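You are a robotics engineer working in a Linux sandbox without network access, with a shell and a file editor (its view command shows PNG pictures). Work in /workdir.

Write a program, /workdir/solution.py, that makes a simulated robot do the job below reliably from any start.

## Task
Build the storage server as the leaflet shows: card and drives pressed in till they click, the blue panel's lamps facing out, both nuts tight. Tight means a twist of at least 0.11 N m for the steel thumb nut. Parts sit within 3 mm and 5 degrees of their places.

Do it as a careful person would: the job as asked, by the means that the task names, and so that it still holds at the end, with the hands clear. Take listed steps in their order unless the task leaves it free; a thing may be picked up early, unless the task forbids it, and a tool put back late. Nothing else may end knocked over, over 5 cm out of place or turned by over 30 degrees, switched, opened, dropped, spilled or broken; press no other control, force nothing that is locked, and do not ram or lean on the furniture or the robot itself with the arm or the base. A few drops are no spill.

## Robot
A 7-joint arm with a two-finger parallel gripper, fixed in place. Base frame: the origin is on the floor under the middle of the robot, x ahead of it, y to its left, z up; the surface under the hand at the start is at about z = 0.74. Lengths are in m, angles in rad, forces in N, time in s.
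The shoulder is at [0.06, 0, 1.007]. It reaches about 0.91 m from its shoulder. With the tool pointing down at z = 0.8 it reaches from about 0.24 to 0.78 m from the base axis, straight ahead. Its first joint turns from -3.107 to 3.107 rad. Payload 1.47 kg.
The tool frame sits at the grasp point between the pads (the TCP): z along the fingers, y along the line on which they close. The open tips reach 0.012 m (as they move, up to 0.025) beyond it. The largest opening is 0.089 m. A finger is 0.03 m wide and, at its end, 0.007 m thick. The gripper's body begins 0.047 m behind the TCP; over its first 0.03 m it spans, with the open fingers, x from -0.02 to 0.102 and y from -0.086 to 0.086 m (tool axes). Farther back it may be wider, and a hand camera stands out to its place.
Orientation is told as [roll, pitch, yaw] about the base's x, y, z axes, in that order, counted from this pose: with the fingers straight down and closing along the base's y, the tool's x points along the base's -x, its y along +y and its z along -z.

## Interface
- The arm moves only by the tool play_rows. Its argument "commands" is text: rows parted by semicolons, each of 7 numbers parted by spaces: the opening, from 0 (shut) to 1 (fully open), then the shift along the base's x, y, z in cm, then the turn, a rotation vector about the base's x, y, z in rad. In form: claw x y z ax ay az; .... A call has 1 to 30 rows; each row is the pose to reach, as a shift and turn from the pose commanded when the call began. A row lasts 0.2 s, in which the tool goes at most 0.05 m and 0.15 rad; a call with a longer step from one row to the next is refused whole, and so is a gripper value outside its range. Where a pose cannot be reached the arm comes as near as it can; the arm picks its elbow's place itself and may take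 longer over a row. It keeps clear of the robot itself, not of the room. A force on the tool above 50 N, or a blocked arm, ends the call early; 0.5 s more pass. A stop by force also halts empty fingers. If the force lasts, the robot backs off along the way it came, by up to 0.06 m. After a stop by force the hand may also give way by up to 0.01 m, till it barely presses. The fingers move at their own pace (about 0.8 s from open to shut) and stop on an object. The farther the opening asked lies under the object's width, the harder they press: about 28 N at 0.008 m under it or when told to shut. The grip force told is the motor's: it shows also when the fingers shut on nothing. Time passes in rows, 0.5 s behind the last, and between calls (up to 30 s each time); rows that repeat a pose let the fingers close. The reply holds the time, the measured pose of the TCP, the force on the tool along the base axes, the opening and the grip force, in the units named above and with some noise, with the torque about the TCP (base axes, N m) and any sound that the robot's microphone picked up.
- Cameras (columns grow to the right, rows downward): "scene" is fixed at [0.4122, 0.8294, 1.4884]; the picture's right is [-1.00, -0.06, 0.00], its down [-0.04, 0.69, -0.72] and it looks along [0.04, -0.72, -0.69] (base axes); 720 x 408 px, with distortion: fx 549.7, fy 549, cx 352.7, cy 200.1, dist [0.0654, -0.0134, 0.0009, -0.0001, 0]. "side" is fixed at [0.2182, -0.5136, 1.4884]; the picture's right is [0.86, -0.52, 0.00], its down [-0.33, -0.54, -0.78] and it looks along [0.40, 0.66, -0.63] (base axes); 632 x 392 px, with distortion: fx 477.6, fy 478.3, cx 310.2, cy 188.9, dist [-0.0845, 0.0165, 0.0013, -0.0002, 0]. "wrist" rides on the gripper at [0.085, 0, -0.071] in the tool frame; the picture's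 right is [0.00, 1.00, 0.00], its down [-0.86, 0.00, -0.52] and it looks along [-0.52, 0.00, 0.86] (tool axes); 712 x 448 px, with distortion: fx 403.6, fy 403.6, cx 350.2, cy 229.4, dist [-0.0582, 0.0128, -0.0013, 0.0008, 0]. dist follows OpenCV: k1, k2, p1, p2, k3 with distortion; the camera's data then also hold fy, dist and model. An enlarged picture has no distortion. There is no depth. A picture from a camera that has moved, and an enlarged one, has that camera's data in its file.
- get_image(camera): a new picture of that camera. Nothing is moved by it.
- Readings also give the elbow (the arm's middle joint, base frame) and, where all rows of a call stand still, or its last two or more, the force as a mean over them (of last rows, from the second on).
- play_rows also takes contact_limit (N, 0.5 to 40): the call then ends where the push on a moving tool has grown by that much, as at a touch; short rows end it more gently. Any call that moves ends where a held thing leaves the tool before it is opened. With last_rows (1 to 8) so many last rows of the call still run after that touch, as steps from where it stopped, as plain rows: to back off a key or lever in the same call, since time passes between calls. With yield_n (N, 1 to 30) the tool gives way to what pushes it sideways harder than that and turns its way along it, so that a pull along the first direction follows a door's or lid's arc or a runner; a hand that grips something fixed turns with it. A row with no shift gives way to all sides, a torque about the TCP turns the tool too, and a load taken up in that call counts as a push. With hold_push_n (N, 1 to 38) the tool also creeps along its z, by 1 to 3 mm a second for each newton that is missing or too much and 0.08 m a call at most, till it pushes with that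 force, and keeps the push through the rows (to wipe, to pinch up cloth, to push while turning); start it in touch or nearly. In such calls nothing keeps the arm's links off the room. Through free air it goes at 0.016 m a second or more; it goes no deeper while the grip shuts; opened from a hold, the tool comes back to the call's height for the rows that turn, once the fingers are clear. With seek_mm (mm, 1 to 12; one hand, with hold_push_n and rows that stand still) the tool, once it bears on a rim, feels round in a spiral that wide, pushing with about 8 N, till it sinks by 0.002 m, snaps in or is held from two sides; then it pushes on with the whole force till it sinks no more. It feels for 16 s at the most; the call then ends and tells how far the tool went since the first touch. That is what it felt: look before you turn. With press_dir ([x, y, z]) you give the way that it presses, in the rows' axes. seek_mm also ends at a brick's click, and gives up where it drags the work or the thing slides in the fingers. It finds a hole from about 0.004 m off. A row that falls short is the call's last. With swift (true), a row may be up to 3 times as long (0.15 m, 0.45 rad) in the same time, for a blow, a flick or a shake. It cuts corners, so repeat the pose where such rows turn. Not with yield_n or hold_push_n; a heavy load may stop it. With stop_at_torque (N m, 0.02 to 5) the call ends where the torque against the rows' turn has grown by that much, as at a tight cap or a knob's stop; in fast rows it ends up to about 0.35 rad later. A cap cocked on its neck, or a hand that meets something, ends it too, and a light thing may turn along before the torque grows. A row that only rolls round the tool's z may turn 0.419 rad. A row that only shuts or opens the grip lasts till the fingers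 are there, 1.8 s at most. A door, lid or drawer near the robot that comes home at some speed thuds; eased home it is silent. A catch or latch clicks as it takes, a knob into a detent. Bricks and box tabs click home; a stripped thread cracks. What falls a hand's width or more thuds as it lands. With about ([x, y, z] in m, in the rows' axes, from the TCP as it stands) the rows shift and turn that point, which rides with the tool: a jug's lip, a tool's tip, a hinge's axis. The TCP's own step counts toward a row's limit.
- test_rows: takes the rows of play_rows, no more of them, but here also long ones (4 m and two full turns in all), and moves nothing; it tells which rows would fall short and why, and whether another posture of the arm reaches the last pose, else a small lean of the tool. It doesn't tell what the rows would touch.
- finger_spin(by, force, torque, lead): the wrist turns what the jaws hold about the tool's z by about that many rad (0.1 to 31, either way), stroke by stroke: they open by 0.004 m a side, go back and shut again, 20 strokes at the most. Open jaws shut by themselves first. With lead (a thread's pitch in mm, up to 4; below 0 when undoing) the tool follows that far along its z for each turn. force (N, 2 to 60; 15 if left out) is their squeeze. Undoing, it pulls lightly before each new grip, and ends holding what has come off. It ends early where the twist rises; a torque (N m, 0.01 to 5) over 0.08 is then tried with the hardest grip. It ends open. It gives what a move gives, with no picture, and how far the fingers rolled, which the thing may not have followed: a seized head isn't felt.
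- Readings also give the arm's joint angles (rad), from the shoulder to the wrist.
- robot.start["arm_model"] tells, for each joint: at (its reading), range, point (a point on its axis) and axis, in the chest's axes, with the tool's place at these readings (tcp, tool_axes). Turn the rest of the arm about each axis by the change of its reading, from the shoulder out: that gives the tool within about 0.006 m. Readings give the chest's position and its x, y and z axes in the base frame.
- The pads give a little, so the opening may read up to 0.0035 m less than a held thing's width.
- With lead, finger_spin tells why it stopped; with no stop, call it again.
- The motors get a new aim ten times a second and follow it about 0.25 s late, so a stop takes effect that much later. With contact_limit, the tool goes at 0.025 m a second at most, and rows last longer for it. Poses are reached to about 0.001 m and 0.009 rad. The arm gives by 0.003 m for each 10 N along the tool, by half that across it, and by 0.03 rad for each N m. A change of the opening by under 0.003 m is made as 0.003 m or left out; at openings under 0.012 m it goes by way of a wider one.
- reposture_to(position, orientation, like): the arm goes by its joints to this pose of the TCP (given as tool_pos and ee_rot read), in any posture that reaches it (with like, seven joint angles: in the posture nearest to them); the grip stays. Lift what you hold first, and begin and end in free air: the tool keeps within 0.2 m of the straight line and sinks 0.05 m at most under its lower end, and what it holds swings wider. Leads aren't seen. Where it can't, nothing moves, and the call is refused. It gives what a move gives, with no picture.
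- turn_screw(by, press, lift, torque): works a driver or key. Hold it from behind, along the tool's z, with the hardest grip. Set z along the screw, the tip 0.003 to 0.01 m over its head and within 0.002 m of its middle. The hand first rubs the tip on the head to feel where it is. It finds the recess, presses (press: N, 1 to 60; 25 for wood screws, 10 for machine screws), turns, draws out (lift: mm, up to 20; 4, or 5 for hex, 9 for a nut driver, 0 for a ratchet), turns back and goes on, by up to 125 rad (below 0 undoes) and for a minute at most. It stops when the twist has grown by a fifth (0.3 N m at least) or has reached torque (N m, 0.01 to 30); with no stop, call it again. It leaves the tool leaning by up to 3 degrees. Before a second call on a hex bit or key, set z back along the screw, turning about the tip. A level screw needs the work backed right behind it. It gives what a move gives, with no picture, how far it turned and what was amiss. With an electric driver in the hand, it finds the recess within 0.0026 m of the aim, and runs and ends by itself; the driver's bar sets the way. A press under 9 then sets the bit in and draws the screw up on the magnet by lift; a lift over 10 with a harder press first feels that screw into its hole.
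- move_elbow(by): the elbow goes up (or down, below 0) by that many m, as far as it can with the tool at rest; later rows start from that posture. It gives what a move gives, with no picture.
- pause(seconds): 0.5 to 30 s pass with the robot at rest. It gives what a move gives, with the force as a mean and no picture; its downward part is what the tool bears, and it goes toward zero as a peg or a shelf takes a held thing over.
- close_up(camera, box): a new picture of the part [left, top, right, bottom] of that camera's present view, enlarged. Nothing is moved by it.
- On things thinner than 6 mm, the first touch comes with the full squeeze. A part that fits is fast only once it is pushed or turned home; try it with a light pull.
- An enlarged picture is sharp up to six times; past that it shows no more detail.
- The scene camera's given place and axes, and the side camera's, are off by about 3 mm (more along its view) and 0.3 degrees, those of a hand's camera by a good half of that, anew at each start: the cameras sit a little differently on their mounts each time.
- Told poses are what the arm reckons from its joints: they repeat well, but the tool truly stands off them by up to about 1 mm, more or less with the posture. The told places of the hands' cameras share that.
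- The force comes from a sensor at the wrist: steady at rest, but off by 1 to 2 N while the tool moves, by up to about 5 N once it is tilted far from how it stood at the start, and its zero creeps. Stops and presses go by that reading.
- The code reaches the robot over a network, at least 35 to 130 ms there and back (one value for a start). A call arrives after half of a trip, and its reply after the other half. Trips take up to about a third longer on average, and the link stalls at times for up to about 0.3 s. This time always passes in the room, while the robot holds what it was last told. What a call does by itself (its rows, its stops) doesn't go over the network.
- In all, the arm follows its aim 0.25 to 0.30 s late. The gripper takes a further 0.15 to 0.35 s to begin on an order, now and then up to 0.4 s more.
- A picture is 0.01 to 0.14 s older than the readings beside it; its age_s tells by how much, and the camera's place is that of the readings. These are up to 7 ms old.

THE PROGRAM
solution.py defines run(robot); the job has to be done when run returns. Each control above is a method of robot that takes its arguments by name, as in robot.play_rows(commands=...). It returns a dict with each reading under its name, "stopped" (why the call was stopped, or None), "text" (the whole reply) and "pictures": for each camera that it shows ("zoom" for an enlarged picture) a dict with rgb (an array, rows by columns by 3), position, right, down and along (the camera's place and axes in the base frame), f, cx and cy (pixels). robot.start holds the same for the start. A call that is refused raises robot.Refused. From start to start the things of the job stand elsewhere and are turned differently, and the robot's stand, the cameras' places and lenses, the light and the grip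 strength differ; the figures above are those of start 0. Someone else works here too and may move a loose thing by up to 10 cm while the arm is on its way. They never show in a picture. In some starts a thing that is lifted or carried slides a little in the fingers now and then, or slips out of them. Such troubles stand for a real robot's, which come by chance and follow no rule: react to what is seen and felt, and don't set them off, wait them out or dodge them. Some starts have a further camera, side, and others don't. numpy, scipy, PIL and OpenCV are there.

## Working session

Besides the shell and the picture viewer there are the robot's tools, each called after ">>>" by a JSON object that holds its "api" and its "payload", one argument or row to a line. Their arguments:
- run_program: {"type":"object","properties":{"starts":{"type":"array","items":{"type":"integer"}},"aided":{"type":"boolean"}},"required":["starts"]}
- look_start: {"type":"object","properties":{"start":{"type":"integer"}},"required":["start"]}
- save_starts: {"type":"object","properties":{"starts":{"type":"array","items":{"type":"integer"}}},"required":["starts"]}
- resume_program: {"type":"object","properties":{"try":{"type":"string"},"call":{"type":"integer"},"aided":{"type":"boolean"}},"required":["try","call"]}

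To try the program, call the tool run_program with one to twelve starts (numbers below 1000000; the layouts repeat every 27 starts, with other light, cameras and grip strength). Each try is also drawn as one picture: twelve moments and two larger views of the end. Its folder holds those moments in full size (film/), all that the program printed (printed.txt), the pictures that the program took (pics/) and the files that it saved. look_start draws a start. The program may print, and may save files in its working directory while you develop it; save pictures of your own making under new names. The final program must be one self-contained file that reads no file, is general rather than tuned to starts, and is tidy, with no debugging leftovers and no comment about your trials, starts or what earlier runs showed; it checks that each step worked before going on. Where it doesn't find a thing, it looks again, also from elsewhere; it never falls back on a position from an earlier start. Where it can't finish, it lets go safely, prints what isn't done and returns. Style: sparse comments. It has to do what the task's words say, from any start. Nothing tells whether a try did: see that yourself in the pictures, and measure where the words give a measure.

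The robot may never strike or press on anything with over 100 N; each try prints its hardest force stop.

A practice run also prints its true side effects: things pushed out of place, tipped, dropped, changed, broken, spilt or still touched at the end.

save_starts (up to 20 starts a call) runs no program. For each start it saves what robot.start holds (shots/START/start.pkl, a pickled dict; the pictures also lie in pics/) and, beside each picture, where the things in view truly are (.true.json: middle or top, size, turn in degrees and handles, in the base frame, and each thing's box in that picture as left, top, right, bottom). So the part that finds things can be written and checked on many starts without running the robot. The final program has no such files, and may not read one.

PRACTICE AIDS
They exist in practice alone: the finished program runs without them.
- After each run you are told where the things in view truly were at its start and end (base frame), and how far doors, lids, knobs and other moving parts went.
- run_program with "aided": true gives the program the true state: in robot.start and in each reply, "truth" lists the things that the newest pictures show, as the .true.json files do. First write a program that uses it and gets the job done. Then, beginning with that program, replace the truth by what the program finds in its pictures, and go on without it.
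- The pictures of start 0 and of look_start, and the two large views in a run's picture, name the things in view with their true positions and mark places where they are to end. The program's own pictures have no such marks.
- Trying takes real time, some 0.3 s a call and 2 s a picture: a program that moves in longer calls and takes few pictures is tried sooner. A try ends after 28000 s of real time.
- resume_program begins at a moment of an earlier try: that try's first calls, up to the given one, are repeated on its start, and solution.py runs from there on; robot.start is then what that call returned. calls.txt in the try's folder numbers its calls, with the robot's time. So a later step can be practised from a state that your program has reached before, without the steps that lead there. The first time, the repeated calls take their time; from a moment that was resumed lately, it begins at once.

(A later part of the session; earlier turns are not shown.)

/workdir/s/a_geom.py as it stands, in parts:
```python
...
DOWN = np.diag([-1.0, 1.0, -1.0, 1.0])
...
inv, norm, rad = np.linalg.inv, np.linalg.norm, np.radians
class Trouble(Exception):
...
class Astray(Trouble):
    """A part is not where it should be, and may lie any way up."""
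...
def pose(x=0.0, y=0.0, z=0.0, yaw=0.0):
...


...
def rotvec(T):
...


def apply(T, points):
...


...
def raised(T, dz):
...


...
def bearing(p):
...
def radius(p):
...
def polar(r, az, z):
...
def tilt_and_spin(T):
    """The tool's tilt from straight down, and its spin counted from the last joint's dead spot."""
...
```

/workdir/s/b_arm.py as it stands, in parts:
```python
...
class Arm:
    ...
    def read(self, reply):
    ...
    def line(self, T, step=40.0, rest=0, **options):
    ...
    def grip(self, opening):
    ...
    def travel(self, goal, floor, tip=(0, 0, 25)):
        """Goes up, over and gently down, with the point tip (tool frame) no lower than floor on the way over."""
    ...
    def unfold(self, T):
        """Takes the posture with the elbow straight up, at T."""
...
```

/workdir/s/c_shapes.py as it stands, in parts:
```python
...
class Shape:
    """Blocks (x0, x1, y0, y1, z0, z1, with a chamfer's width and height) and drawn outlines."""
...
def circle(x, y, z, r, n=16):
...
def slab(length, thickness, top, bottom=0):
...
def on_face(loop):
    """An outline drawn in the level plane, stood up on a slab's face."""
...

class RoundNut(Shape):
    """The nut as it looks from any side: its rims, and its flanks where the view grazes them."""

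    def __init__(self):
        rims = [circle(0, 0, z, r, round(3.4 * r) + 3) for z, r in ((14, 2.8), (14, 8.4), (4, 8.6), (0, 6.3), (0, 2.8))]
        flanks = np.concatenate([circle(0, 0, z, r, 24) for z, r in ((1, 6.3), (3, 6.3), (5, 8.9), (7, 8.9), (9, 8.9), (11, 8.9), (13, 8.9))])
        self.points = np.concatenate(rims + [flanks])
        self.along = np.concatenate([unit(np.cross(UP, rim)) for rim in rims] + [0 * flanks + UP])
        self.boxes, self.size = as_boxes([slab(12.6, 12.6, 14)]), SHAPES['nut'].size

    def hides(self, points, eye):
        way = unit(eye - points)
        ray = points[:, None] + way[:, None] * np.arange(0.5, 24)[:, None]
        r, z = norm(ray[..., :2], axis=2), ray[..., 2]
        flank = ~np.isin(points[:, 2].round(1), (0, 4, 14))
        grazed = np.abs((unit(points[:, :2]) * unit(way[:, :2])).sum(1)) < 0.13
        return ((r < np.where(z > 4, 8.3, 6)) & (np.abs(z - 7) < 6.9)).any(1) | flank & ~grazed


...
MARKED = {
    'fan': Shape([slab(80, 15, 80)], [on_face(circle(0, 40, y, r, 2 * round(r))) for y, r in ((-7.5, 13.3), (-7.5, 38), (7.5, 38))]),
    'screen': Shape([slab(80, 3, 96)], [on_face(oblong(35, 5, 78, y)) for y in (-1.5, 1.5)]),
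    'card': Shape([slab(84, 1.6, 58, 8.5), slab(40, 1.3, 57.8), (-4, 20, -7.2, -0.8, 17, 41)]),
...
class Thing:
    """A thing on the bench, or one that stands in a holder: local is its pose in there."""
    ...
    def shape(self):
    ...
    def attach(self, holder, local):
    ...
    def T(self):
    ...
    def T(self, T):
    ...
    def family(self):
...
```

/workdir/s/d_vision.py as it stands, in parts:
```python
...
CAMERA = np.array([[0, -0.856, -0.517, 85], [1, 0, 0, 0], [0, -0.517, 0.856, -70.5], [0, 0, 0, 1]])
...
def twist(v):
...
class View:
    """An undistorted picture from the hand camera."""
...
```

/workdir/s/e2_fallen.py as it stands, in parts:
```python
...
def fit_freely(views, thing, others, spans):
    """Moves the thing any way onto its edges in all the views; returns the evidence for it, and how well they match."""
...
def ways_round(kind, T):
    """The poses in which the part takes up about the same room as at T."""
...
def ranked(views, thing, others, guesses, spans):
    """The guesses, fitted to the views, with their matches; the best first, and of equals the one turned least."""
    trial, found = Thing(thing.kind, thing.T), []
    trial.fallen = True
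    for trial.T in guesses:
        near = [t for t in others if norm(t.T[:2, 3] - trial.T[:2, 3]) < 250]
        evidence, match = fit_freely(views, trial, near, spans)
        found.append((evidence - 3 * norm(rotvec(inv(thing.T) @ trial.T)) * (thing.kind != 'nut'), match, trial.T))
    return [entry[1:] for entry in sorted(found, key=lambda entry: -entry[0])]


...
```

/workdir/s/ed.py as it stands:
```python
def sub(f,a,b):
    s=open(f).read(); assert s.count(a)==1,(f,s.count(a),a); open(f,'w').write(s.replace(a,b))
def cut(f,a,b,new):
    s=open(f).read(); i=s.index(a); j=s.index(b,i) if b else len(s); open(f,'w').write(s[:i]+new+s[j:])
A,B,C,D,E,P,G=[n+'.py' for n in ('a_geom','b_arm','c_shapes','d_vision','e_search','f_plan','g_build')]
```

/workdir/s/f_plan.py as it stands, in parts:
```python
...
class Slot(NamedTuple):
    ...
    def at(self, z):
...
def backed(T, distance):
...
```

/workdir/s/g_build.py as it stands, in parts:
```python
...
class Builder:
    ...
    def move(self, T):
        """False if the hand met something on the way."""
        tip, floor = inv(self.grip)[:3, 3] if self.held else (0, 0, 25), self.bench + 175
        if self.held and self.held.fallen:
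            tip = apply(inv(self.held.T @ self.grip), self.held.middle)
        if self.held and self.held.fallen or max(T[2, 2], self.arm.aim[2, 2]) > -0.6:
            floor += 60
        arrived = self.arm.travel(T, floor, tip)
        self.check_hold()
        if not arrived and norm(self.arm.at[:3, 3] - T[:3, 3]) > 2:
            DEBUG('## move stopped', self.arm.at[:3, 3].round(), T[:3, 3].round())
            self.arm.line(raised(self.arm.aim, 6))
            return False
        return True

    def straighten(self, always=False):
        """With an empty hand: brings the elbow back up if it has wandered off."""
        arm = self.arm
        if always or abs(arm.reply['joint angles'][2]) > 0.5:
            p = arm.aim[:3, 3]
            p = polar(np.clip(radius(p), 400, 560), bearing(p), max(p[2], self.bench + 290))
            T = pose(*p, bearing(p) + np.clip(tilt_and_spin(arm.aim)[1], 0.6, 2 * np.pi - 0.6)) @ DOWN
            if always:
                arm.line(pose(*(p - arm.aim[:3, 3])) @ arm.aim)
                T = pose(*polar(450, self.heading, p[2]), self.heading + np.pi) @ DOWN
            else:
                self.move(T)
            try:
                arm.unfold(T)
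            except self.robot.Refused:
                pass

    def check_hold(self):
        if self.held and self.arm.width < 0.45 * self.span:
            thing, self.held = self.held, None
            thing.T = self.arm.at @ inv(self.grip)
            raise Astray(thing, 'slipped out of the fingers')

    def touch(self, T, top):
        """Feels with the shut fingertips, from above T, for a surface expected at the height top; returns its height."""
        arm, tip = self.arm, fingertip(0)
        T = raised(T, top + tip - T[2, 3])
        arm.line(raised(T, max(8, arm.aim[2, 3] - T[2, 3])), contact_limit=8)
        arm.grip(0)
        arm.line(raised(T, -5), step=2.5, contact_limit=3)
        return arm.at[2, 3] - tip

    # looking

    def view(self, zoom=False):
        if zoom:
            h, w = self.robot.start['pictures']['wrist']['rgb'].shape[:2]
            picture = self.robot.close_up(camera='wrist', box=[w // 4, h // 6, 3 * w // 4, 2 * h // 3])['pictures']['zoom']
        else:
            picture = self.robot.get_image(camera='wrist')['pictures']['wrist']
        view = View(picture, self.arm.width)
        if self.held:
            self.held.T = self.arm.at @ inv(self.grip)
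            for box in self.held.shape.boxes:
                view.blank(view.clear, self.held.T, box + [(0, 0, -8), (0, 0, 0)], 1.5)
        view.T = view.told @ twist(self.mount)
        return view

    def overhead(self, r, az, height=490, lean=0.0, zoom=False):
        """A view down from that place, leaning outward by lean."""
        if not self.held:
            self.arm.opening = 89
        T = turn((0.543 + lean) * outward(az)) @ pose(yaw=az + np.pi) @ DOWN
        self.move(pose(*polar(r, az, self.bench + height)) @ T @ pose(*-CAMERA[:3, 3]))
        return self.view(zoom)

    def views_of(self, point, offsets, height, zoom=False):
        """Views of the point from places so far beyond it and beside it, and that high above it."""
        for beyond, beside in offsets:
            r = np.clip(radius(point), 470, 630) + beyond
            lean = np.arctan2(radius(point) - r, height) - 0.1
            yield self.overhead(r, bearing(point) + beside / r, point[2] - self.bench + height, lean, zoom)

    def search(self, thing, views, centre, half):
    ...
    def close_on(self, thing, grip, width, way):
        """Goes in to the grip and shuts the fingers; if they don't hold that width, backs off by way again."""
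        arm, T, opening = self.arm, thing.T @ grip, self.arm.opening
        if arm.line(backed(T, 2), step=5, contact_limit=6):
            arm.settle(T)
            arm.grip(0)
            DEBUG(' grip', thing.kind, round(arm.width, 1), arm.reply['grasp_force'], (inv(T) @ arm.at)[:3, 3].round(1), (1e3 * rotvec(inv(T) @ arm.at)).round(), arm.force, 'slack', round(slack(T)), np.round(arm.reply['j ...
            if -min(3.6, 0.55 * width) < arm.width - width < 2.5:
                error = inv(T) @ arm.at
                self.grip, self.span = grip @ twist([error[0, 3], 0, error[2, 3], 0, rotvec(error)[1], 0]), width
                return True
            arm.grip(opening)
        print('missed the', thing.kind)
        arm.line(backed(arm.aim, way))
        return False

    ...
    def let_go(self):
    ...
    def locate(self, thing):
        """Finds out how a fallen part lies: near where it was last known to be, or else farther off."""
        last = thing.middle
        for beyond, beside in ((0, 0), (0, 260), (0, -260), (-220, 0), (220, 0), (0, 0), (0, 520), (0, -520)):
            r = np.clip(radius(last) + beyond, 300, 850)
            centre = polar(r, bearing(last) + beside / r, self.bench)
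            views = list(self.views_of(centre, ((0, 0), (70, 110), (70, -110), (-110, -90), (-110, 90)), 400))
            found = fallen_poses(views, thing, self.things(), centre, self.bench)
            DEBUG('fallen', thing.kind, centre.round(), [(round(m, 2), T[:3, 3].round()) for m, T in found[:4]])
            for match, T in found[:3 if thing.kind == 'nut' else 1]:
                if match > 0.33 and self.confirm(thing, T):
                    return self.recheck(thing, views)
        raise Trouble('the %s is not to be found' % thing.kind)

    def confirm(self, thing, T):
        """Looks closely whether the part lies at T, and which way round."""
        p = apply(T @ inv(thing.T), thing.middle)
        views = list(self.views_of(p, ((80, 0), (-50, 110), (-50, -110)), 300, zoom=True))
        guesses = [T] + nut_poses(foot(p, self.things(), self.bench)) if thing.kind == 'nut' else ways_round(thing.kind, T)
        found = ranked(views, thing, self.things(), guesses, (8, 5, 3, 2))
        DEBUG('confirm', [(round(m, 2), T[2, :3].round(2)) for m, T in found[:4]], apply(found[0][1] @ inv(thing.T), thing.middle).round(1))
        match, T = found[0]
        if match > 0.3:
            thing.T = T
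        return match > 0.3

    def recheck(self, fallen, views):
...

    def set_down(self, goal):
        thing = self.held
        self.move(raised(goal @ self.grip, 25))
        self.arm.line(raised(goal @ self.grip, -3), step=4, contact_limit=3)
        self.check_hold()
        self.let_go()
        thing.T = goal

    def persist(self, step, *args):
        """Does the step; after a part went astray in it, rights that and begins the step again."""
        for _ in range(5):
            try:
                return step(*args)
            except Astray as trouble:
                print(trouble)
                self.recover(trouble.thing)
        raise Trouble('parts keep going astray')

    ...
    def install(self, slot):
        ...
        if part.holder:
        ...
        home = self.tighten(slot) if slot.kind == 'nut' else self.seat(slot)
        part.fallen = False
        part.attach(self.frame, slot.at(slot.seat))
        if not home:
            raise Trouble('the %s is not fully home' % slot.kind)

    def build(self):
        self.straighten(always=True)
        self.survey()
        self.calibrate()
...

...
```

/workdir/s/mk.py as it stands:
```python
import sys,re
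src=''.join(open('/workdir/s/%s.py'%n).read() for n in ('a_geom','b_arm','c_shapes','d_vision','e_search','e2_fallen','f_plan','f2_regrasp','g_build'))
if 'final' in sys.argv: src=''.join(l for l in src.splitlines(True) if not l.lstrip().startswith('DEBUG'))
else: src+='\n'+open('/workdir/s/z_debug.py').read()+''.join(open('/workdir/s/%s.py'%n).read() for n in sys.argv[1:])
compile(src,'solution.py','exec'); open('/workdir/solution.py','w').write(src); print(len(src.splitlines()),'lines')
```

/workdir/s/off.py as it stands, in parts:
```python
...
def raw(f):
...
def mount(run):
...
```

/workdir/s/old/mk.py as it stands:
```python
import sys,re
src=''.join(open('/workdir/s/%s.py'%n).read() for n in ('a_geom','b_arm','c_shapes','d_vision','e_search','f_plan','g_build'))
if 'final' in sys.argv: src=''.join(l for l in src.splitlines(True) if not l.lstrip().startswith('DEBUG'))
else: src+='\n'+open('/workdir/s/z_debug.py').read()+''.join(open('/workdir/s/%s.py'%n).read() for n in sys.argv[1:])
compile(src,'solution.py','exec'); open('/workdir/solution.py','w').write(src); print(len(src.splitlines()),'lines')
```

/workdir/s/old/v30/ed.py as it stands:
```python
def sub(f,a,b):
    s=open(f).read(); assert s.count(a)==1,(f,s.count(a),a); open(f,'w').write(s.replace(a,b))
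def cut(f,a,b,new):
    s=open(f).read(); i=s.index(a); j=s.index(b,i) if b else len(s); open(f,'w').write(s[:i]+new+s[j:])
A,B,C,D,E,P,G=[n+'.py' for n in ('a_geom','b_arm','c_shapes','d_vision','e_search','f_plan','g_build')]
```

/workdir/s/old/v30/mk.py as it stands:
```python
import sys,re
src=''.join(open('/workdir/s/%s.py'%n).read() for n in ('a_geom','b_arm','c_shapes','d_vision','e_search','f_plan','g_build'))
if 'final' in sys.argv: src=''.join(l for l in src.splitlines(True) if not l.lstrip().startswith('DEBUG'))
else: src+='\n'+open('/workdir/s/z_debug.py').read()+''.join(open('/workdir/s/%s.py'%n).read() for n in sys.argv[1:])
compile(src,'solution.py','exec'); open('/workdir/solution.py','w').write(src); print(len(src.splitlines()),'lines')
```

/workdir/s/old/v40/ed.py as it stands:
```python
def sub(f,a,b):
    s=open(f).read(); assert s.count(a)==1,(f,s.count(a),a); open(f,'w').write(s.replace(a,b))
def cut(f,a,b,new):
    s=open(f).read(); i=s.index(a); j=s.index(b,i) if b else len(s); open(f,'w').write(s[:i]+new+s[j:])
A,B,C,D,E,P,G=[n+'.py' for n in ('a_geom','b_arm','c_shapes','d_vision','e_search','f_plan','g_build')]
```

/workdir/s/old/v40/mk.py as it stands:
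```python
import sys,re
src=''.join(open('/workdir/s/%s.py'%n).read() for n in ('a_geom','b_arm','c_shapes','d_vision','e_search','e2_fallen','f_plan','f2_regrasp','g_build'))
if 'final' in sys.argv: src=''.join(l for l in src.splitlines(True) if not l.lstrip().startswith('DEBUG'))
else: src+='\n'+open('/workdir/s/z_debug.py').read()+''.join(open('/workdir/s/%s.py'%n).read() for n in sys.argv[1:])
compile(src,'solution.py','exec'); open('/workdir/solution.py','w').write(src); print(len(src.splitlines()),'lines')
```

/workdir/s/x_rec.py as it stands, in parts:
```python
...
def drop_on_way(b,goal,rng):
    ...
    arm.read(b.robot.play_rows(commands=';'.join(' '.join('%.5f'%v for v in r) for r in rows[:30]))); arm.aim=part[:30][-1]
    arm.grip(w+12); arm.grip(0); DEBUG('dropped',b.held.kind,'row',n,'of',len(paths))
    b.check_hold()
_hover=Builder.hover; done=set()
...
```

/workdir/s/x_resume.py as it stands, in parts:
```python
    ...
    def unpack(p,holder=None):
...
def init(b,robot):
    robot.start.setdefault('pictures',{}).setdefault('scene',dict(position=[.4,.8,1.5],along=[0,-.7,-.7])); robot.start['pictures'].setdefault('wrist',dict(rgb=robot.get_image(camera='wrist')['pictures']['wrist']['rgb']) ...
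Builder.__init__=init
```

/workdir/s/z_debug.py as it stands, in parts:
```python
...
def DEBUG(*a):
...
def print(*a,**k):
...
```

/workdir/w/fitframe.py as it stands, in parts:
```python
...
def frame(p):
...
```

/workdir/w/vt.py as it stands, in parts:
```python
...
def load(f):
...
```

View /workdir/s/m1.png

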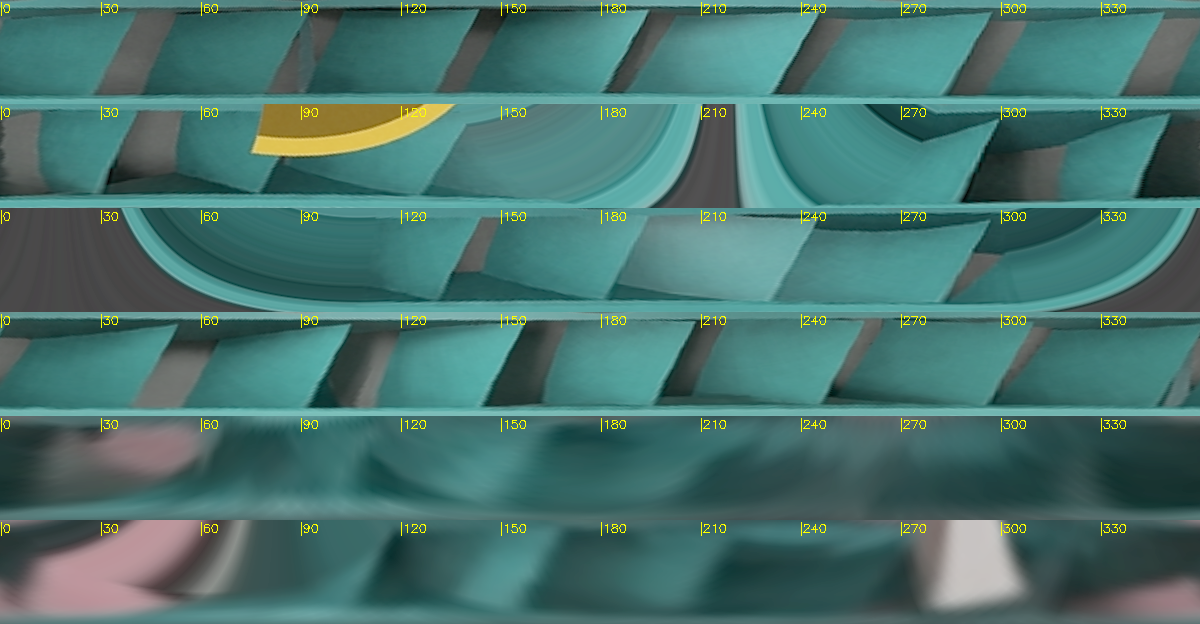

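```bash
cd /workdir/s; python3 - <<'E'
exec(open('ed.py').read())
cut(C,"    'fan': Shape([slab(80, 15, 80)], [on_face(circle","    'screen': Shape([slab(80, 3, 96)], [on_face","""    'fan': Shape([slab(80, 15, 80)], [blade(k) for k in range(7)] + [
        on_face(circle(0, 40, y, r, 2 * round(r))) for y, r in ((-7.5, 13.3), (-7.5, 16), (7.5, 16), (-7.5, 38), (7.5, 38))]),
""")
sub(C,"class RoundNut(Shape):",'''def blade(number):
    """The front edge of one of the fan's blades."""
    r = np.array([17, 23.5, 30, 36.5, 30, 23.5])
    angle = rad(360 * number / 7 + 0.62 * r - 8.5)
    return np.c_[r * np.cos(angle), 0 * r - 7.5, 40 + r * np.sin(angle)]


class RoundNut(Shape):''')
# zoom about the point
cut(G,"    def view(self, zoom=False):","        view = View(picture",'''    def view(self, zoom=None):
        """The hand camera's picture; with a point for zoom, the part around that, enlarged."""
        if zoom is None:
            picture = self.robot.get_image(camera='wrist')['pictures']['wrist']
        else:
            first = self.robot.start['pictures']['wrist']
            quarter, p = np.array(first['rgb'].shape[1::-1]) // 4, apply(inv(self.arm.at @ CAMERA), zoom)
            middle = np.clip(2 * quarter + first['f'] * p[:2] / p[2], quarter, 3 * quarter).astype(int)
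            picture = self.robot.close_up(camera='wrist', box=np.r_[middle - quarter, middle + quarter].tolist())['pictures']['zoom']
''')
sub(G,"def overhead(self, r, az, height=490, lean=0.0, zoom=False):","def overhead(self, r, az, height=490, lean=0.0, zoom=None):")
sub(G,"point[2] - self.bench + height, lean, zoom)","point[2] - self.bench + height, lean, point if zoom else None)")
# wide grips
sub(G,"""            arm.grip(0)
            DEBUG(' grip'""","""            # fingers that miss a wide thing would reach farther as they shut
            arm.grip(width - 10 if width > 30 else 0)
            DEBUG(' grip'""")
sub(G,"""                error = inv(T) @ arm.at
""","""                error, arm.opening = inv(T) @ arm.at, 0
""")
sub('x_resume.py',"dict(rgb=robot.get_image(camera='wrist')['pictures']['wrist']['rgb'])","robot.get_image(camera='wrist')['pictures']['wrist']")
E
cat > t19.py <<'E'
exec(open('t7.py').read())
import pickle
def vw(run,n):
    v=View(off.raw('/workdir/runs/%s/pics/%03d_zoom.png'%(run,n)),89); v.T=v.told@twist(off.mount(run)); return v
for run in ('039_start4','039_start6','039_start13','039_start18'):
    log=pickle.load(open('/workdir/runs/%s/located.pkl'%run,'rb')); Z=sorted(int(f.split('/')[-1][:3]) for f in glob.glob('/workdir/runs/%s/pics/*_zoom.png'%run))
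    for i,(kind,T,roots,*_) in enumerate(log):
        if kind!='fan': break
        views=[vw(run,n) for n in Z[3*i:3*i+3]]; things=[t for p in roots for t in unpack(p).family()]; e=[]
        for Q in ways_round('fan',T):
            t=Thing('fan',Q); t.fallen=True; a,m=fit_freely(views,t,things,(5,3,2)); e.append((round(float(a)),round(float(m),2),tuple(rotvec(inv(T)@Q).round(1).tolist())))
        print(run,i,T[2,:3].round(2),sorted(e)[::-1][:3])
E
python3 t19.py
```

```text
039_start4 0 [ 0.01  1.   -0.01] [(145, 0.48, (3.1, -0.0, -0.0)), (105, 0.51, (-0.0, 0.0, -0.0)), (105, 0.5, (0.0, 3.1, -0.0))]
039_start6 0 [-0.01  1.   -0.01] [(190, 0.49, (2.2, 0.0, 2.2)), (134, 0.49, (0.0, 3.1, -0.0)), (134, 0.49, (-0.0, -0.0, -0.0))]
039_start6 1 [-0.  1. -0.] [(174, 0.48, (2.2, 0.0, 2.2)), (135, 0.5, (-0.0, 0.0, 0.0)), (134, 0.5, (-0.0, 3.1, -0.0))]
039_start6 2 [-0.01  1.    0.  ] [(174, 0.49, (2.2, 0.0, 2.2)), (133, 0.51, (-0.0, 1.6, 0.0)), (133, 0.5, (-0.0, 3.1, -0.0))]
039_start6 3 [-0.  0.  1.] [(147, 0.45, (2.2, 0.0, 2.2)), (146, 0.45, (3.1, 0.0, 0.0)), (143, 0.45, (2.2, 0.0, -2.2))]
039_start6 4 [-0.  1.  0.] [(183, 0.49, (2.2, -0.0, -2.2)), (138, 0.51, (-0.0, 3.1, -0.0)), (138, 0.51, (0.0, 1.6, 0.0))]
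039_start6 5 [1.   0.01 0.  ] [(197, 0.51, (3.1, -0.0, -0.0)), (197, 0.51, (2.2, -0.0, -2.2)), (194, 0.5, (0.0, -0.0, 3.1))]
039_start6 6 [ 0.01 -0.    1.  ] [(137, 0.48, (-0.0, -1.6, 0.0)), (135, 0.47, (0.0, 1.6, 0.0)), (134, 0.46, (2.2, 0.0, 2.2))]
039_start13 0 [-0.  0.  1.] [(79, 0.41, (2.2, 0.0, 2.2)), (77, 0.44, (-0.0, 3.1, 0.0)), (74, 0.43, (-0.0, -1.6, 0.0))]
039_start13 1 [0. 0. 1.] [(84, 0.42, (0.0, -1.6, 0.0)), (83, 0.42, (2.2, 0.0, 2.2)), (81, 0.41, (0.0, -0.0, 3.1))]
039_start18 0 [-0.47 -0.    0.88] [(131, 0.46, (2.2, -0.0, -2.2)), (131, 0.46, (0.0, 0.0, 3.1)), (129, 0.45, (0.0, 3.1, -0.0))]
039_start18 1 [0. 0. 1.] [(89, 0.4, (2.2, -0.0, 2.2)), (89, 0.4, (0.0, 3.1, -0.0)), (89, 0.4, (-0.0, 0.0, -0.0))]
```

```bash
cd /workdir/s; python3 - <<'E'
exec(open('ed.py').read())
sub('e2_fallen.py',"""        found.append((evidence - 3 * norm(rotvec(inv(thing.T) @ trial.T)) * (thing.kind != 'nut'), match, trial.T))""",
"""        angle = norm(rotvec(inv(thing.T) @ trial.T)) * (thing.kind != 'nut')
        found.append((evidence - 10 * np.tanh(angle) - 2 * angle, match, trial.T))""")
cut(G,"        arrived = self.arm.travel(T, floor, tip)","    def check_hold",'''        arm = self.arm
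        arrived = arm.travel(T, floor, tip)
        self.check_hold()
        if not arrived and 'short' in arm.text and self.swing(T):
            arrived = arm.travel(T, floor, tip)
            self.check_hold()
        if not arrived and norm(arm.at[:3, 3] - T[:3, 3]) > 2:
            DEBUG('## move stopped', arm.at[:3, 3].round(), T[:3, 3].round())
            arm.line(raised(arm.aim, 6))
            return False
        return True

    def aloft(self, T):
        """T, shifted to where the arm has room to change its posture."""
        wrist, height = backed(T, 247)[:3, 3], self.bench + (330 if self.held else 290)
        return pose(*polar(np.clip(radius(wrist), 400, 540), bearing(wrist), wrist[2] + max(0, height - T[2, 3])) - wrist) @ T

    def swing(self, T):
        """Changes to the posture with the elbow up, high above T."""
        arm, high = self.arm, self.aloft(self.arm.aim)
        arm.line(raised(arm.aim, np.clip(self.bench + 200 - arm.aim[2, 3], 0, 200)))
        arm.line(high)
        DEBUG('## swing', arm.at[:3, 3].round(), T[:3, 3].round())
        try:
            if arm.at[2, 3] > high[2, 3] - 30:
                arm.unfold(self.aloft(T))
                return True
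        except self.robot.Refused:
            pass
        return False

    def straighten(self):
        """With an empty hand: brings the elbow back up if it has wandered off."""
        if abs(self.arm.reply['joint angles'][2]) > 0.5:
            p, spin = self.arm.aim[:3, 3], tilt_and_spin(self.arm.aim)[1]
            self.swing(pose(*p, bearing(p) + np.clip(spin, 0.6, 2 * np.pi - 0.6)) @ DOWN)

''')
sub(G,"        self.straighten(always=True)\n","        self.swing(pose(*polar(450, self.heading, self.arm.at[2, 3]), self.heading + np.pi) @ DOWN)\n")
cut(G,"    def set_down(self, goal):","    def persist",'''    def set_down(self, goal):
        """Sets the held thing down at the goal or, where it can't get there, on what is below it."""
        arm, thing = self.arm, self.held
        arrived = self.move(raised(goal @ self.grip, 25))
        arm.line(raised(goal @ self.grip, -3) if arrived else raised(arm.aim, -350), step=4, contact_limit=3)
        self.check_hold()
        thing.T = goal if arrived else arm.at @ inv(self.grip)
        self.let_go()
        if not arrived:
            raise Astray(thing, 'could not be brought to a free spot')

''')
sub(G,"if match > 0.33 and self.confirm(thing, T):","if match > (0.33 if thing.kind == 'nut' else 0.38) and self.confirm(thing, T):")
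sub(G,"""        match, T = found[0]
        if match > 0.3:
            thing.T = T
        return match > 0.3
""","""        match, T = found[0]
        sure = match > (0.3 if thing.kind == 'nut' else 0.38)
        thing.T = T if sure else thing.T
        return sure
""")
sub(G,"""        part.fallen = False
        part.attach(self.frame, slot.at(slot.seat))
        if not home:
            raise Trouble('the %s is not fully home' % slot.kind)
""","""        part.T = self.frame.T @ slot.at(slot.seat)
        if not home:
            raise Astray(part, 'is not fully home')
        part.fallen = False
        part.attach(self.frame, slot.at(slot.seat))
""")
E
grep -h "^fallen\|^confirm" ../runs/039_*/debug.txt ../runs/038_*/debug.txt | awk '{print $1,$2,$3,$4,$5,$6}' | python3 -c "
import sys,re
o=[]
for l in sys.stdin:
    if l.startswith('fallen'): k=l.split()[1]; m=re.search(r'\((0\.\d+)',l); o.append([k,m and m.group(1)])
    else: o[-1].append(re.search(r'\((0\.\d+)',l).group(1))
print(' | '.join(' '.join(map(str,x)) for x in o))"
```

```text
fan 0.57 0.46 | fan 0.52 0.46 | screen 0.67 0.59 | card 0.56 0.49 | card 0.54 0.46 | card 0.56 0.43 | card 0.56 0.47 | card 0.52 0.47 | drive 0.4 0.39 | fan 0.52 0.5 | fan 0.51 0.44 | screen 0.57 0.6 | card 0.55 0.51 | card 0.53 0.52 | drive 0.56 0.6 | fan 0.62 0.51 | screen 0.76 0.67 | screen 0.76 0.77 | card 0.52 0.53 | card 0.59 0.54 | card 0.59 0.59 | drive 0.54 0.42 | drive 0.44 0.53 | fan 0.62 0.49 | fan 0.62 0.5 | fan 0.61 0.51 | fan 0.5 0.46 | fan 0.6 0.51 | fan 0.49 0.54 | fan 0.56 0.52 | screen 0.64 0.65 | screen 0.7 0.64 | screen 0.7 0.68 | card 0.57 0.57 | card 0.57 0.54 | card 0.56 0.55 | drive 0.54 0.49 | drive 0.54 0.51 | lid None 0.6
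```

```bash
cd /workdir/s; echo "({7,12,13,14},15,())" > drops.txt; python3 mk.py x_rec
```

```text
2043 lines
```

>>> {"api": "run_program", "payload": {
  "starts": [25,14,12,2,10,3]
}}

```text
start 25: the program ran to its end; ended at 2098 s after 927 calls; force stops 0; side effects: none; picture: runs/040_start25/film.png
truly, at the start (base frame, m): server frame middle [0.214, -0.595, 0.807], turned 180.0 degrees; server fan middle [0.466, -0.661, 0.788], turned -178.0 degrees; dust screen middle [0.372, -0.664, 0.796], turned -178.0 degrees; drive comb middle [0.399, -0.371, 0.748], turned 49.0 degrees; front panel middle [-0.015, -0.612, 0.803], turned 180.0 degrees; vented panel middle [-0.015, -0.649, 0.803], turned 180.0 degrees; side panel middle [-0.015, -0.686, 0.803], turned -180.0 degrees; side panel middle [-0.015, -0.723, 0.803], turned 180.0 degrees; server lid middle [-0.035, -0.456, 0.754], turned -89.0 degrees; hard drive middle [0.482, -0.561, 0.798], turned -178.0 degrees; hard drive middle [0.438, -0.562, 0.798], turned -178.0 degrees; hard drive middle [0.394, -0.563, 0.798], turned -178.0 degrees; hard drive middle [0.35, -0.564, 0.798], turned -178.0 degrees; controller card middle [0.414, -0.469, 0.777], turned -178.0 degrees; steel thumb nut middle [0.103, -0.506, 0.747], turned 141.0 degrees; steel thumb nut middle [0.082, -0.322, 0.747], turned 173.0 degrees
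truly, at the end (base frame, m): server frame middle [0.211, -0.568, 0.807], turned -176.0 degrees; server fan middle [0.214, -0.615, 0.792], turned -176.0 degrees; dust screen middle [0.215, -0.634, 0.8], turned -176.0 degrees; drive comb middle [0.251, -0.513, 0.769], turned 4.0 degrees; front panel middle [0.206, -0.49, 0.807], turned -176.0 degrees; vented panel middle [0.216, -0.645, 0.807], turned -176.0 degrees; side panel middle [0.151, -0.572, 0.807], turned 94.0 degrees; side panel middle [0.271, -0.564, 0.831], turned 94.0 degrees; server lid middle [0.196, -0.559, 0.882], turned -173.0 degrees; hard drive middle [0.175, -0.565, 0.806], turned -176.0 degrees; hard drive middle [0.198, -0.563, 0.806], turned -176.0 degrees; hard drive middle [0.222, -0.561, 0.806], turned -176.0 degrees; hard drive middle [0.246, -0.56, 0.806], turned -176.0 degrees; controller card middle [0.206, -0.505, 0.784], turned -176.0 degrees; steel thumb nut middle [0.297, -0.48, 0.751], turned 167.0 degrees; steel thumb nut middle [0.357, -0.496, 0.756], turned -2.0 degrees
looking for the comb
the comb slipped out of the fingers
FAILED the comb is not to be found
the side panel is not fully home
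the side panel is not fully home
FAILED the side panel cannot be taken up as it lies
the lid slipped out of the fingers
the lid sticks; trying again
the lid sticks; trying again
the lid sticks; trying again
the lid sticks; trying again
the lid sticks; trying again
the lid sticks; trying again
the lid sticks; trying again
the lid sticks; trying again
the lid sticks; trying again
the lid sticks; trying again
the lid sticks; trying again
the lid sticks; trying again
the lid sticks; trying again
the lid sticks; trying again
the lid sticks; trying again
the lid sticks; trying again
the lid sticks; trying again
the lid sticks; trying again
FAILED the lid does not go into its place
the nut slipped out of the fingers
the nut sticks; trying again
the nut sticks; trying again
the nut is not fully home
the nut is not fully home
missed the nut
FAILED the nut cannot be taken up as it lies
the nut slipped out of the fingers
FAILED the nut cannot be taken up as it lies
the server is built
END 15 2098.2

start 14: the program ran to its end; ended at 2827 s after 1139 calls; force stops 0; side effects: none; picture: runs/040_start14/film.png
truly, at the start (base frame, m): server frame middle [0.664, 0.158, 0.807], turned -86.0 degrees; server fan middle [0.73, 0.405, 0.788], turned -88.0 degrees; dust screen middle [0.734, 0.311, 0.796], turned -88.0 degrees; drive comb middle [0.38, 0.239, 0.748], turned -81.0 degrees; front panel middle [0.64, -0.076, 0.803], turned -94.0 degrees; vented panel middle [0.677, -0.079, 0.803], turned -94.0 degrees; side panel middle [0.713, -0.082, 0.803], turned -94.0 degrees; side panel middle [0.75, -0.084, 0.803], turned -94.0 degrees; server lid middle [0.512, -0.088, 0.754], turned 179.0 degrees; hard drive middle [0.629, 0.42, 0.798], turned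 -88.0 degrees; hard drive middle [0.631, 0.376, 0.798], turned -88.0 degrees; hard drive middle [0.633, 0.332, 0.798], turned -88.0 degrees; hard drive middle [0.635, 0.288, 0.798], turned -88.0 degrees; controller card middle [0.538, 0.35, 0.777], turned -88.0 degrees; steel thumb nut middle [0.559, 0.057, 0.747], turned -85.0 degrees; steel thumb nut middle [0.916, -0.06, 0.747], turned 158.0 degrees
truly, at the end (base frame, m): server frame middle [0.63, 0.156, 0.807], turned -86.0 degrees; server fan middle [0.678, 0.159, 0.792], turned -86.0 degrees; dust screen middle [0.696, 0.16, 0.8], turned -86.0 degrees; drive comb middle [0.598, 0.218, 0.763], turned 30.0 degrees; front panel middle [0.553, 0.151, 0.807], turned -86.0 degrees; vented panel middle [0.709, 0.161, 0.807], turned -86.0 degrees; side panel middle [0.635, 0.096, 0.807], turned -176.0 degrees; side panel middle [0.627, 0.216, 0.829], turned -176.0 degrees; server lid middle [0.551, -0.034, 0.754], turned 53.0 degrees; hard drive middle [0.627, 0.12, 0.806], turned -86.0 degrees; hard drive middle [0.625, 0.144, 0.806], turned -86.0 degrees; hard drive middle [0.624, 0.168, 0.806], turned -86.0 degrees; hard drive middle [0.622, 0.192, 0.806], turned -86.0 degrees; controller card middle [0.568, 0.152, 0.784], turned -86.0 degrees; steel thumb nut middle [0.558, 0.037, 0.748], turned -165.0 degrees; steel thumb nut middle [0.916, -0.06, 0.747], turned 158.0 degrees
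the comb slipped out of the fingers
missed the comb
missed the comb
missed the comb
missed the comb
missed the comb
missed the comb
missed the comb
missed the comb
missed the comb
missed the comb
FAILED the comb cannot be taken up as it lies
the side panel is not fully home
the side panel is not fully home
the side panel is not fully home
the side panel is not fully home
the side panel is not fully home
FAILED parts keep going astray
the lid slipped out of the fingers
FAILED the lid cannot be taken up as it lies
looking for the nut
the nut does not stand on the bench
missed the nut
missed the nut
missed the nut
missed the nut
missed the nut
missed the nut
missed the nut
missed the nut
missed the nut
FAILED the nut cannot be gripped
missed the nut
missed the nut
missed the nut
missed the nut
missed the nut
missed the nut
missed the nut
missed the nut
FAILED the nut cannot be gripped
the server is built
END 15 2826.7

start 12: the program ran to its end; ended at 2292 s after 885 calls; force stops 0; side effects: none; picture: runs/040_start12/film.png
truly, at the start (base frame, m): server frame middle [0.741, 0.057, 0.807], turned 90.0 degrees; server fan middle [0.746, 0.286, 0.788], turned -90.0 degrees; dust screen middle [0.746, 0.192, 0.796], turned -90.0 degrees; drive comb middle [0.624, -0.047, 0.748], turned -174.0 degrees; front panel middle [0.679, -0.231, 0.803], turned -85.0 degrees; vented panel middle [0.716, -0.228, 0.803], turned -85.0 degrees; side panel middle [0.753, -0.224, 0.803], turned -85.0 degrees; side panel middle [0.79, -0.221, 0.803], turned -85.0 degrees; server lid middle [0.485, -0.134, 0.754], turned 2.0 degrees; hard drive middle [0.646, 0.304, 0.798], turned -90.0 degrees; hard drive middle [0.646, 0.26, 0.798], turned -90.0 degrees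; hard drive middle [0.646, 0.216, 0.798], turned -90.0 degrees; hard drive middle [0.646, 0.172, 0.798], turned -90.0 degrees; controller card middle [0.552, 0.238, 0.777], turned -90.0 degrees; steel thumb nut middle [0.598, 0.109, 0.747], turned -118.0 degrees; steel thumb nut middle [0.629, 0.028, 0.747], turned -121.0 degrees
truly, at the end (base frame, m): server frame middle [0.648, 0.057, 0.807], turned 90.0 degrees; server fan middle [0.601, 0.057, 0.792], turned 90.0 degrees; dust screen middle [0.582, 0.057, 0.8], turned 90.0 degrees; drive comb middle [0.641, -0.057, 0.757], turned -66.0 degrees; front panel middle [0.726, 0.056, 0.807], turned 90.0 degrees; vented panel middle [0.57, 0.057, 0.807], turned 90.0 degrees; side panel middle [0.649, 0.117, 0.807], turned 0.0 degrees; side panel middle [0.649, -0.003, 0.807], turned -180.0 degrees; server lid middle [0.648, 0.056, 0.878], turned -90.0 degrees; hard drive middle [0.654, 0.093, 0.806], turned 90.0 degrees; hard drive middle [0.654, 0.069, 0.806], turned 90.0 degrees; hard drive middle [0.654, 0.045, 0.806], turned 90.0 degrees; hard drive middle [0.654, 0.021, 0.806], turned 90.0 degrees; controller card middle [0.712, 0.057, 0.784], turned 90.0 degrees; steel thumb nut middle [0.623, 0.132, 0.751], turned -90.0 degrees; steel thumb nut middle [0.727, -0.003, 0.874], turned 100.0 degrees
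missed the comb
missed the comb
missed the comb
the comb slipped out of the fingers
FAILED the comb is not to be found
the lid slipped out of the fingers
missed the lid
looking for the lid
OK lid
the nut slipped out of the fingers
missed the nut
OK nut
the nut slipped out of the fingers
missed the nut
missed the nut
missed the nut
missed the nut
missed the nut
missed the nut
missed the nut
missed the nut
FAILED the nut cannot be gripped
the server is built
END 15 2291.6

start 2: the program ran to its end; ended at 1682 s after 625 calls; force stops 0; side effects: none; picture: runs/040_start2/film.png
truly, at the start (base frame, m): server frame middle [0.605, 0.212, 0.807], turned -96.0 degrees; server fan middle [0.675, 0.452, 0.788], turned -93.0 degrees; dust screen middle [0.671, 0.358, 0.796], turned -93.0 degrees; drive comb middle [0.388, 0.181, 0.748], turned -50.0 degrees; front panel middle [0.66, -0.016, 0.803], turned -90.0 degrees; vented panel middle [0.697, -0.016, 0.803], turned -90.0 degrees; side panel middle [0.734, -0.016, 0.803], turned -90.0 degrees; side panel middle [0.771, -0.016, 0.803], turned -90.0 degrees; server lid middle [0.548, -0.018, 0.754], turned 1.0 degrees; hard drive middle [0.576, 0.475, 0.798], turned -93.0 degrees; hard drive middle [0.574, 0.431, 0.798], turned -93.0 degrees; hard drive middle [0.572, 0.387, 0.798], turned -93.0 degrees; hard drive middle [0.57, 0.343, 0.798], turned -93.0 degrees; controller card middle [0.479, 0.413, 0.777], turned -93.0 degrees; steel thumb nut middle [0.458, 0.138, 0.747], turned 114.0 degrees; steel thumb nut middle [0.748, 0.256, 0.747], turned 129.0 degrees
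truly, at the end (base frame, m): server frame middle [0.605, 0.213, 0.807], turned -96.0 degrees; server fan middle [0.652, 0.208, 0.792], turned -96.0 degrees; dust screen middle [0.67, 0.206, 0.8], turned -96.0 degrees; drive comb middle [0.6, 0.214, 0.854], turned 84.0 degrees; front panel middle [0.528, 0.221, 0.807], turned -96.0 degrees; vented panel middle [0.683, 0.205, 0.807], turned -96.0 degrees; side panel middle [0.598, 0.153, 0.807], turned 174.0 degrees; side panel middle [0.611, 0.272, 0.807], turned 174.0 degrees; server lid middle [0.605, 0.213, 0.878], turned 84.0 degrees; hard drive middle [0.595, 0.177, 0.806], turned -96.0 degrees; hard drive middle [0.598, 0.201, 0.806], turned -96.0 degrees; hard drive middle [0.6, 0.225, 0.806], turned -96.0 degrees; hard drive middle [0.602, 0.249, 0.806], turned -96.0 degrees; controller card middle [0.542, 0.219, 0.784], turned -96.0 degrees; steel thumb nut middle [0.533, 0.28, 0.874], turned 113.0 degrees; steel thumb nut middle [0.676, 0.145, 0.874], turned 43.0 degrees
looking for the nut
the comb slipped out of the fingers
OK comb
the lid slipped out of the fingers
OK lid
the nut slipped out of the fingers
OK nut
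the nut slipped out of the fingers
OK nut
the server is built
END 15 1682.0

start 10: the program ran to its end; ended at 2034 s after 790 calls; force stops 0; side effects: none; picture: runs/040_start10/film.png
truly, at the start (base frame, m): server frame middle [0.208, -0.564, 0.807], turned 171.0 degrees; server fan middle [0.447, -0.681, 0.788], turned -179.0 degrees; dust screen middle [0.353, -0.682, 0.796], turned -179.0 degrees; drive comb middle [0.151, -0.282, 0.748], turned -49.0 degrees; front panel middle [-0.015, -0.612, 0.803], turned 180.0 degrees; vented panel middle [-0.015, -0.649, 0.803], turned 180.0 degrees; side panel middle [-0.015, -0.686, 0.803], turned -180.0 degrees; side panel middle [-0.015, -0.723, 0.803], turned 180.0 degrees; server lid middle [-0.008, -0.417, 0.754], turned -25.0 degrees; hard drive middle [0.465, -0.58, 0.798], turned -179.0 degrees; hard drive middle [0.421, -0.581, 0.798], turned -179.0 degrees; hard drive middle [0.377, -0.581, 0.798], turned -179.0 degrees; hard drive middle [0.333, -0.582, 0.798], turned -179.0 degrees; controller card middle [0.398, -0.487, 0.777], turned -179.0 degrees; steel thumb nut middle [0.1, -0.64, 0.747], turned -41.0 degrees; steel thumb nut middle [0.01, -0.567, 0.747], turned 7.0 degrees
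truly, at the end (base frame, m): server frame middle [0.207, -0.563, 0.807], turned 171.0 degrees; server fan middle [0.199, -0.609, 0.792], turned 171.0 degrees; dust screen middle [0.197, -0.628, 0.8], turned 171.0 degrees; drive comb middle [0.209, -0.556, 0.854], turned -9.0 degrees; front panel middle [0.22, -0.486, 0.807], turned 171.0 degrees; vented panel middle [0.194, -0.64, 0.807], turned 171.0 degrees; side panel middle [0.148, -0.554, 0.807], turned 81.0 degrees; side panel middle [0.266, -0.573, 0.807], turned 81.0 degrees; server lid middle [0.208, -0.563, 0.878], turned -9.0 degrees; hard drive middle [0.172, -0.551, 0.806], turned 171.0 degrees; hard drive middle [0.196, -0.555, 0.806], turned 171.0 degrees; hard drive middle [0.22, -0.559, 0.806], turned 171.0 degrees; hard drive middle [0.244, -0.563, 0.806], turned 171.0 degrees; controller card middle [0.217, -0.5, 0.784], turned 171.0 degrees; steel thumb nut middle [0.136, -0.631, 0.874], turned 178.0 degrees; steel thumb nut middle [0.372, -0.307, 0.749], turned -85.0 degrees
the comb slipped out of the fingers
OK comb
the lid slipped out of the fingers
OK lid
the nut slipped out of the fingers
the nut is not fully home
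the nut is not fully home
FAILED the nut cannot be taken up as it lies
the nut slipped out of the fingers
OK nut
the server is built
END 15 2034.0

start 3: the program ran to its end; ended at 1554 s after 615 calls; force stops 0; side effects: none; picture: runs/040_start3/film.png
truly, at the start (base frame, m): server frame middle [0.685, 0.091, 0.807], turned 177.0 degrees; server fan middle [0.686, 0.354, 0.788], turned -94.0 degrees; dust screen middle [0.68, 0.26, 0.796], turned -94.0 degrees; drive comb middle [0.514, 0.137, 0.748], turned -141.0 degrees; front panel middle [0.706, -0.127, 0.803], turned -93.0 degrees; vented panel middle [0.743, -0.129, 0.803], turned -93.0 degrees; side panel middle [0.78, -0.131, 0.803], turned -93.0 degrees; side panel middle [0.817, -0.133, 0.803], turned -93.0 degrees; server lid middle [0.591, -0.125, 0.754], turned 0.0 degrees; hard drive middle [0.587, 0.379, 0.798], turned -94.0 degrees; hard drive middle [0.584, 0.335, 0.798], turned -94.0 degrees; hard drive middle [0.582, 0.291, 0.798], turned -94.0 degrees; hard drive middle [0.579, 0.248, 0.798], turned -94.0 degrees; controller card middle [0.49, 0.319, 0.777], turned -94.0 degrees; steel thumb nut middle [0.536, 0.0, 0.747], turned -69.0 degrees; steel thumb nut middle [0.469, 0.04, 0.747], turned -147.0 degrees
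truly, at the end (base frame, m): server frame middle [0.663, 0.091, 0.807], turned 177.0 degrees; server fan middle [0.661, 0.044, 0.792], turned 177.0 degrees; dust screen middle [0.66, 0.025, 0.8], turned 177.0 degrees; drive comb middle [0.664, 0.097, 0.854], turned 176.0 degrees; front panel middle [0.669, 0.169, 0.807], turned 177.0 degrees; vented panel middle [0.659, 0.013, 0.807], turned 177.0 degrees; side panel middle [0.603, 0.094, 0.807], turned -93.0 degrees; side panel middle [0.724, 0.087, 0.807], turned -93.0 degrees; server lid middle [0.664, 0.091, 0.878], turned -3.0 degrees; hard drive middle [0.628, 0.099, 0.806], turned 177.0 degrees; hard drive middle [0.652, 0.097, 0.806], turned 177.0 degrees; hard drive middle [0.676, 0.096, 0.806], turned 177.0 degrees; hard drive middle [0.7, 0.095, 0.806], turned 177.0 degrees; controller card middle [0.667, 0.154, 0.784], turned 177.0 degrees; steel thumb nut middle [0.599, 0.016, 0.874], turned -124.0 degrees; steel thumb nut middle [0.728, 0.165, 0.874], turned 94.0 degrees
the drive sticks; trying again
the comb slipped out of the fingers
OK comb
the lid slipped out of the fingers
OK lid
the nut slipped out of the fingers
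OK nut
the nut slipped out of the fingers
OK nut
the server is built
END 15 1554.3
```

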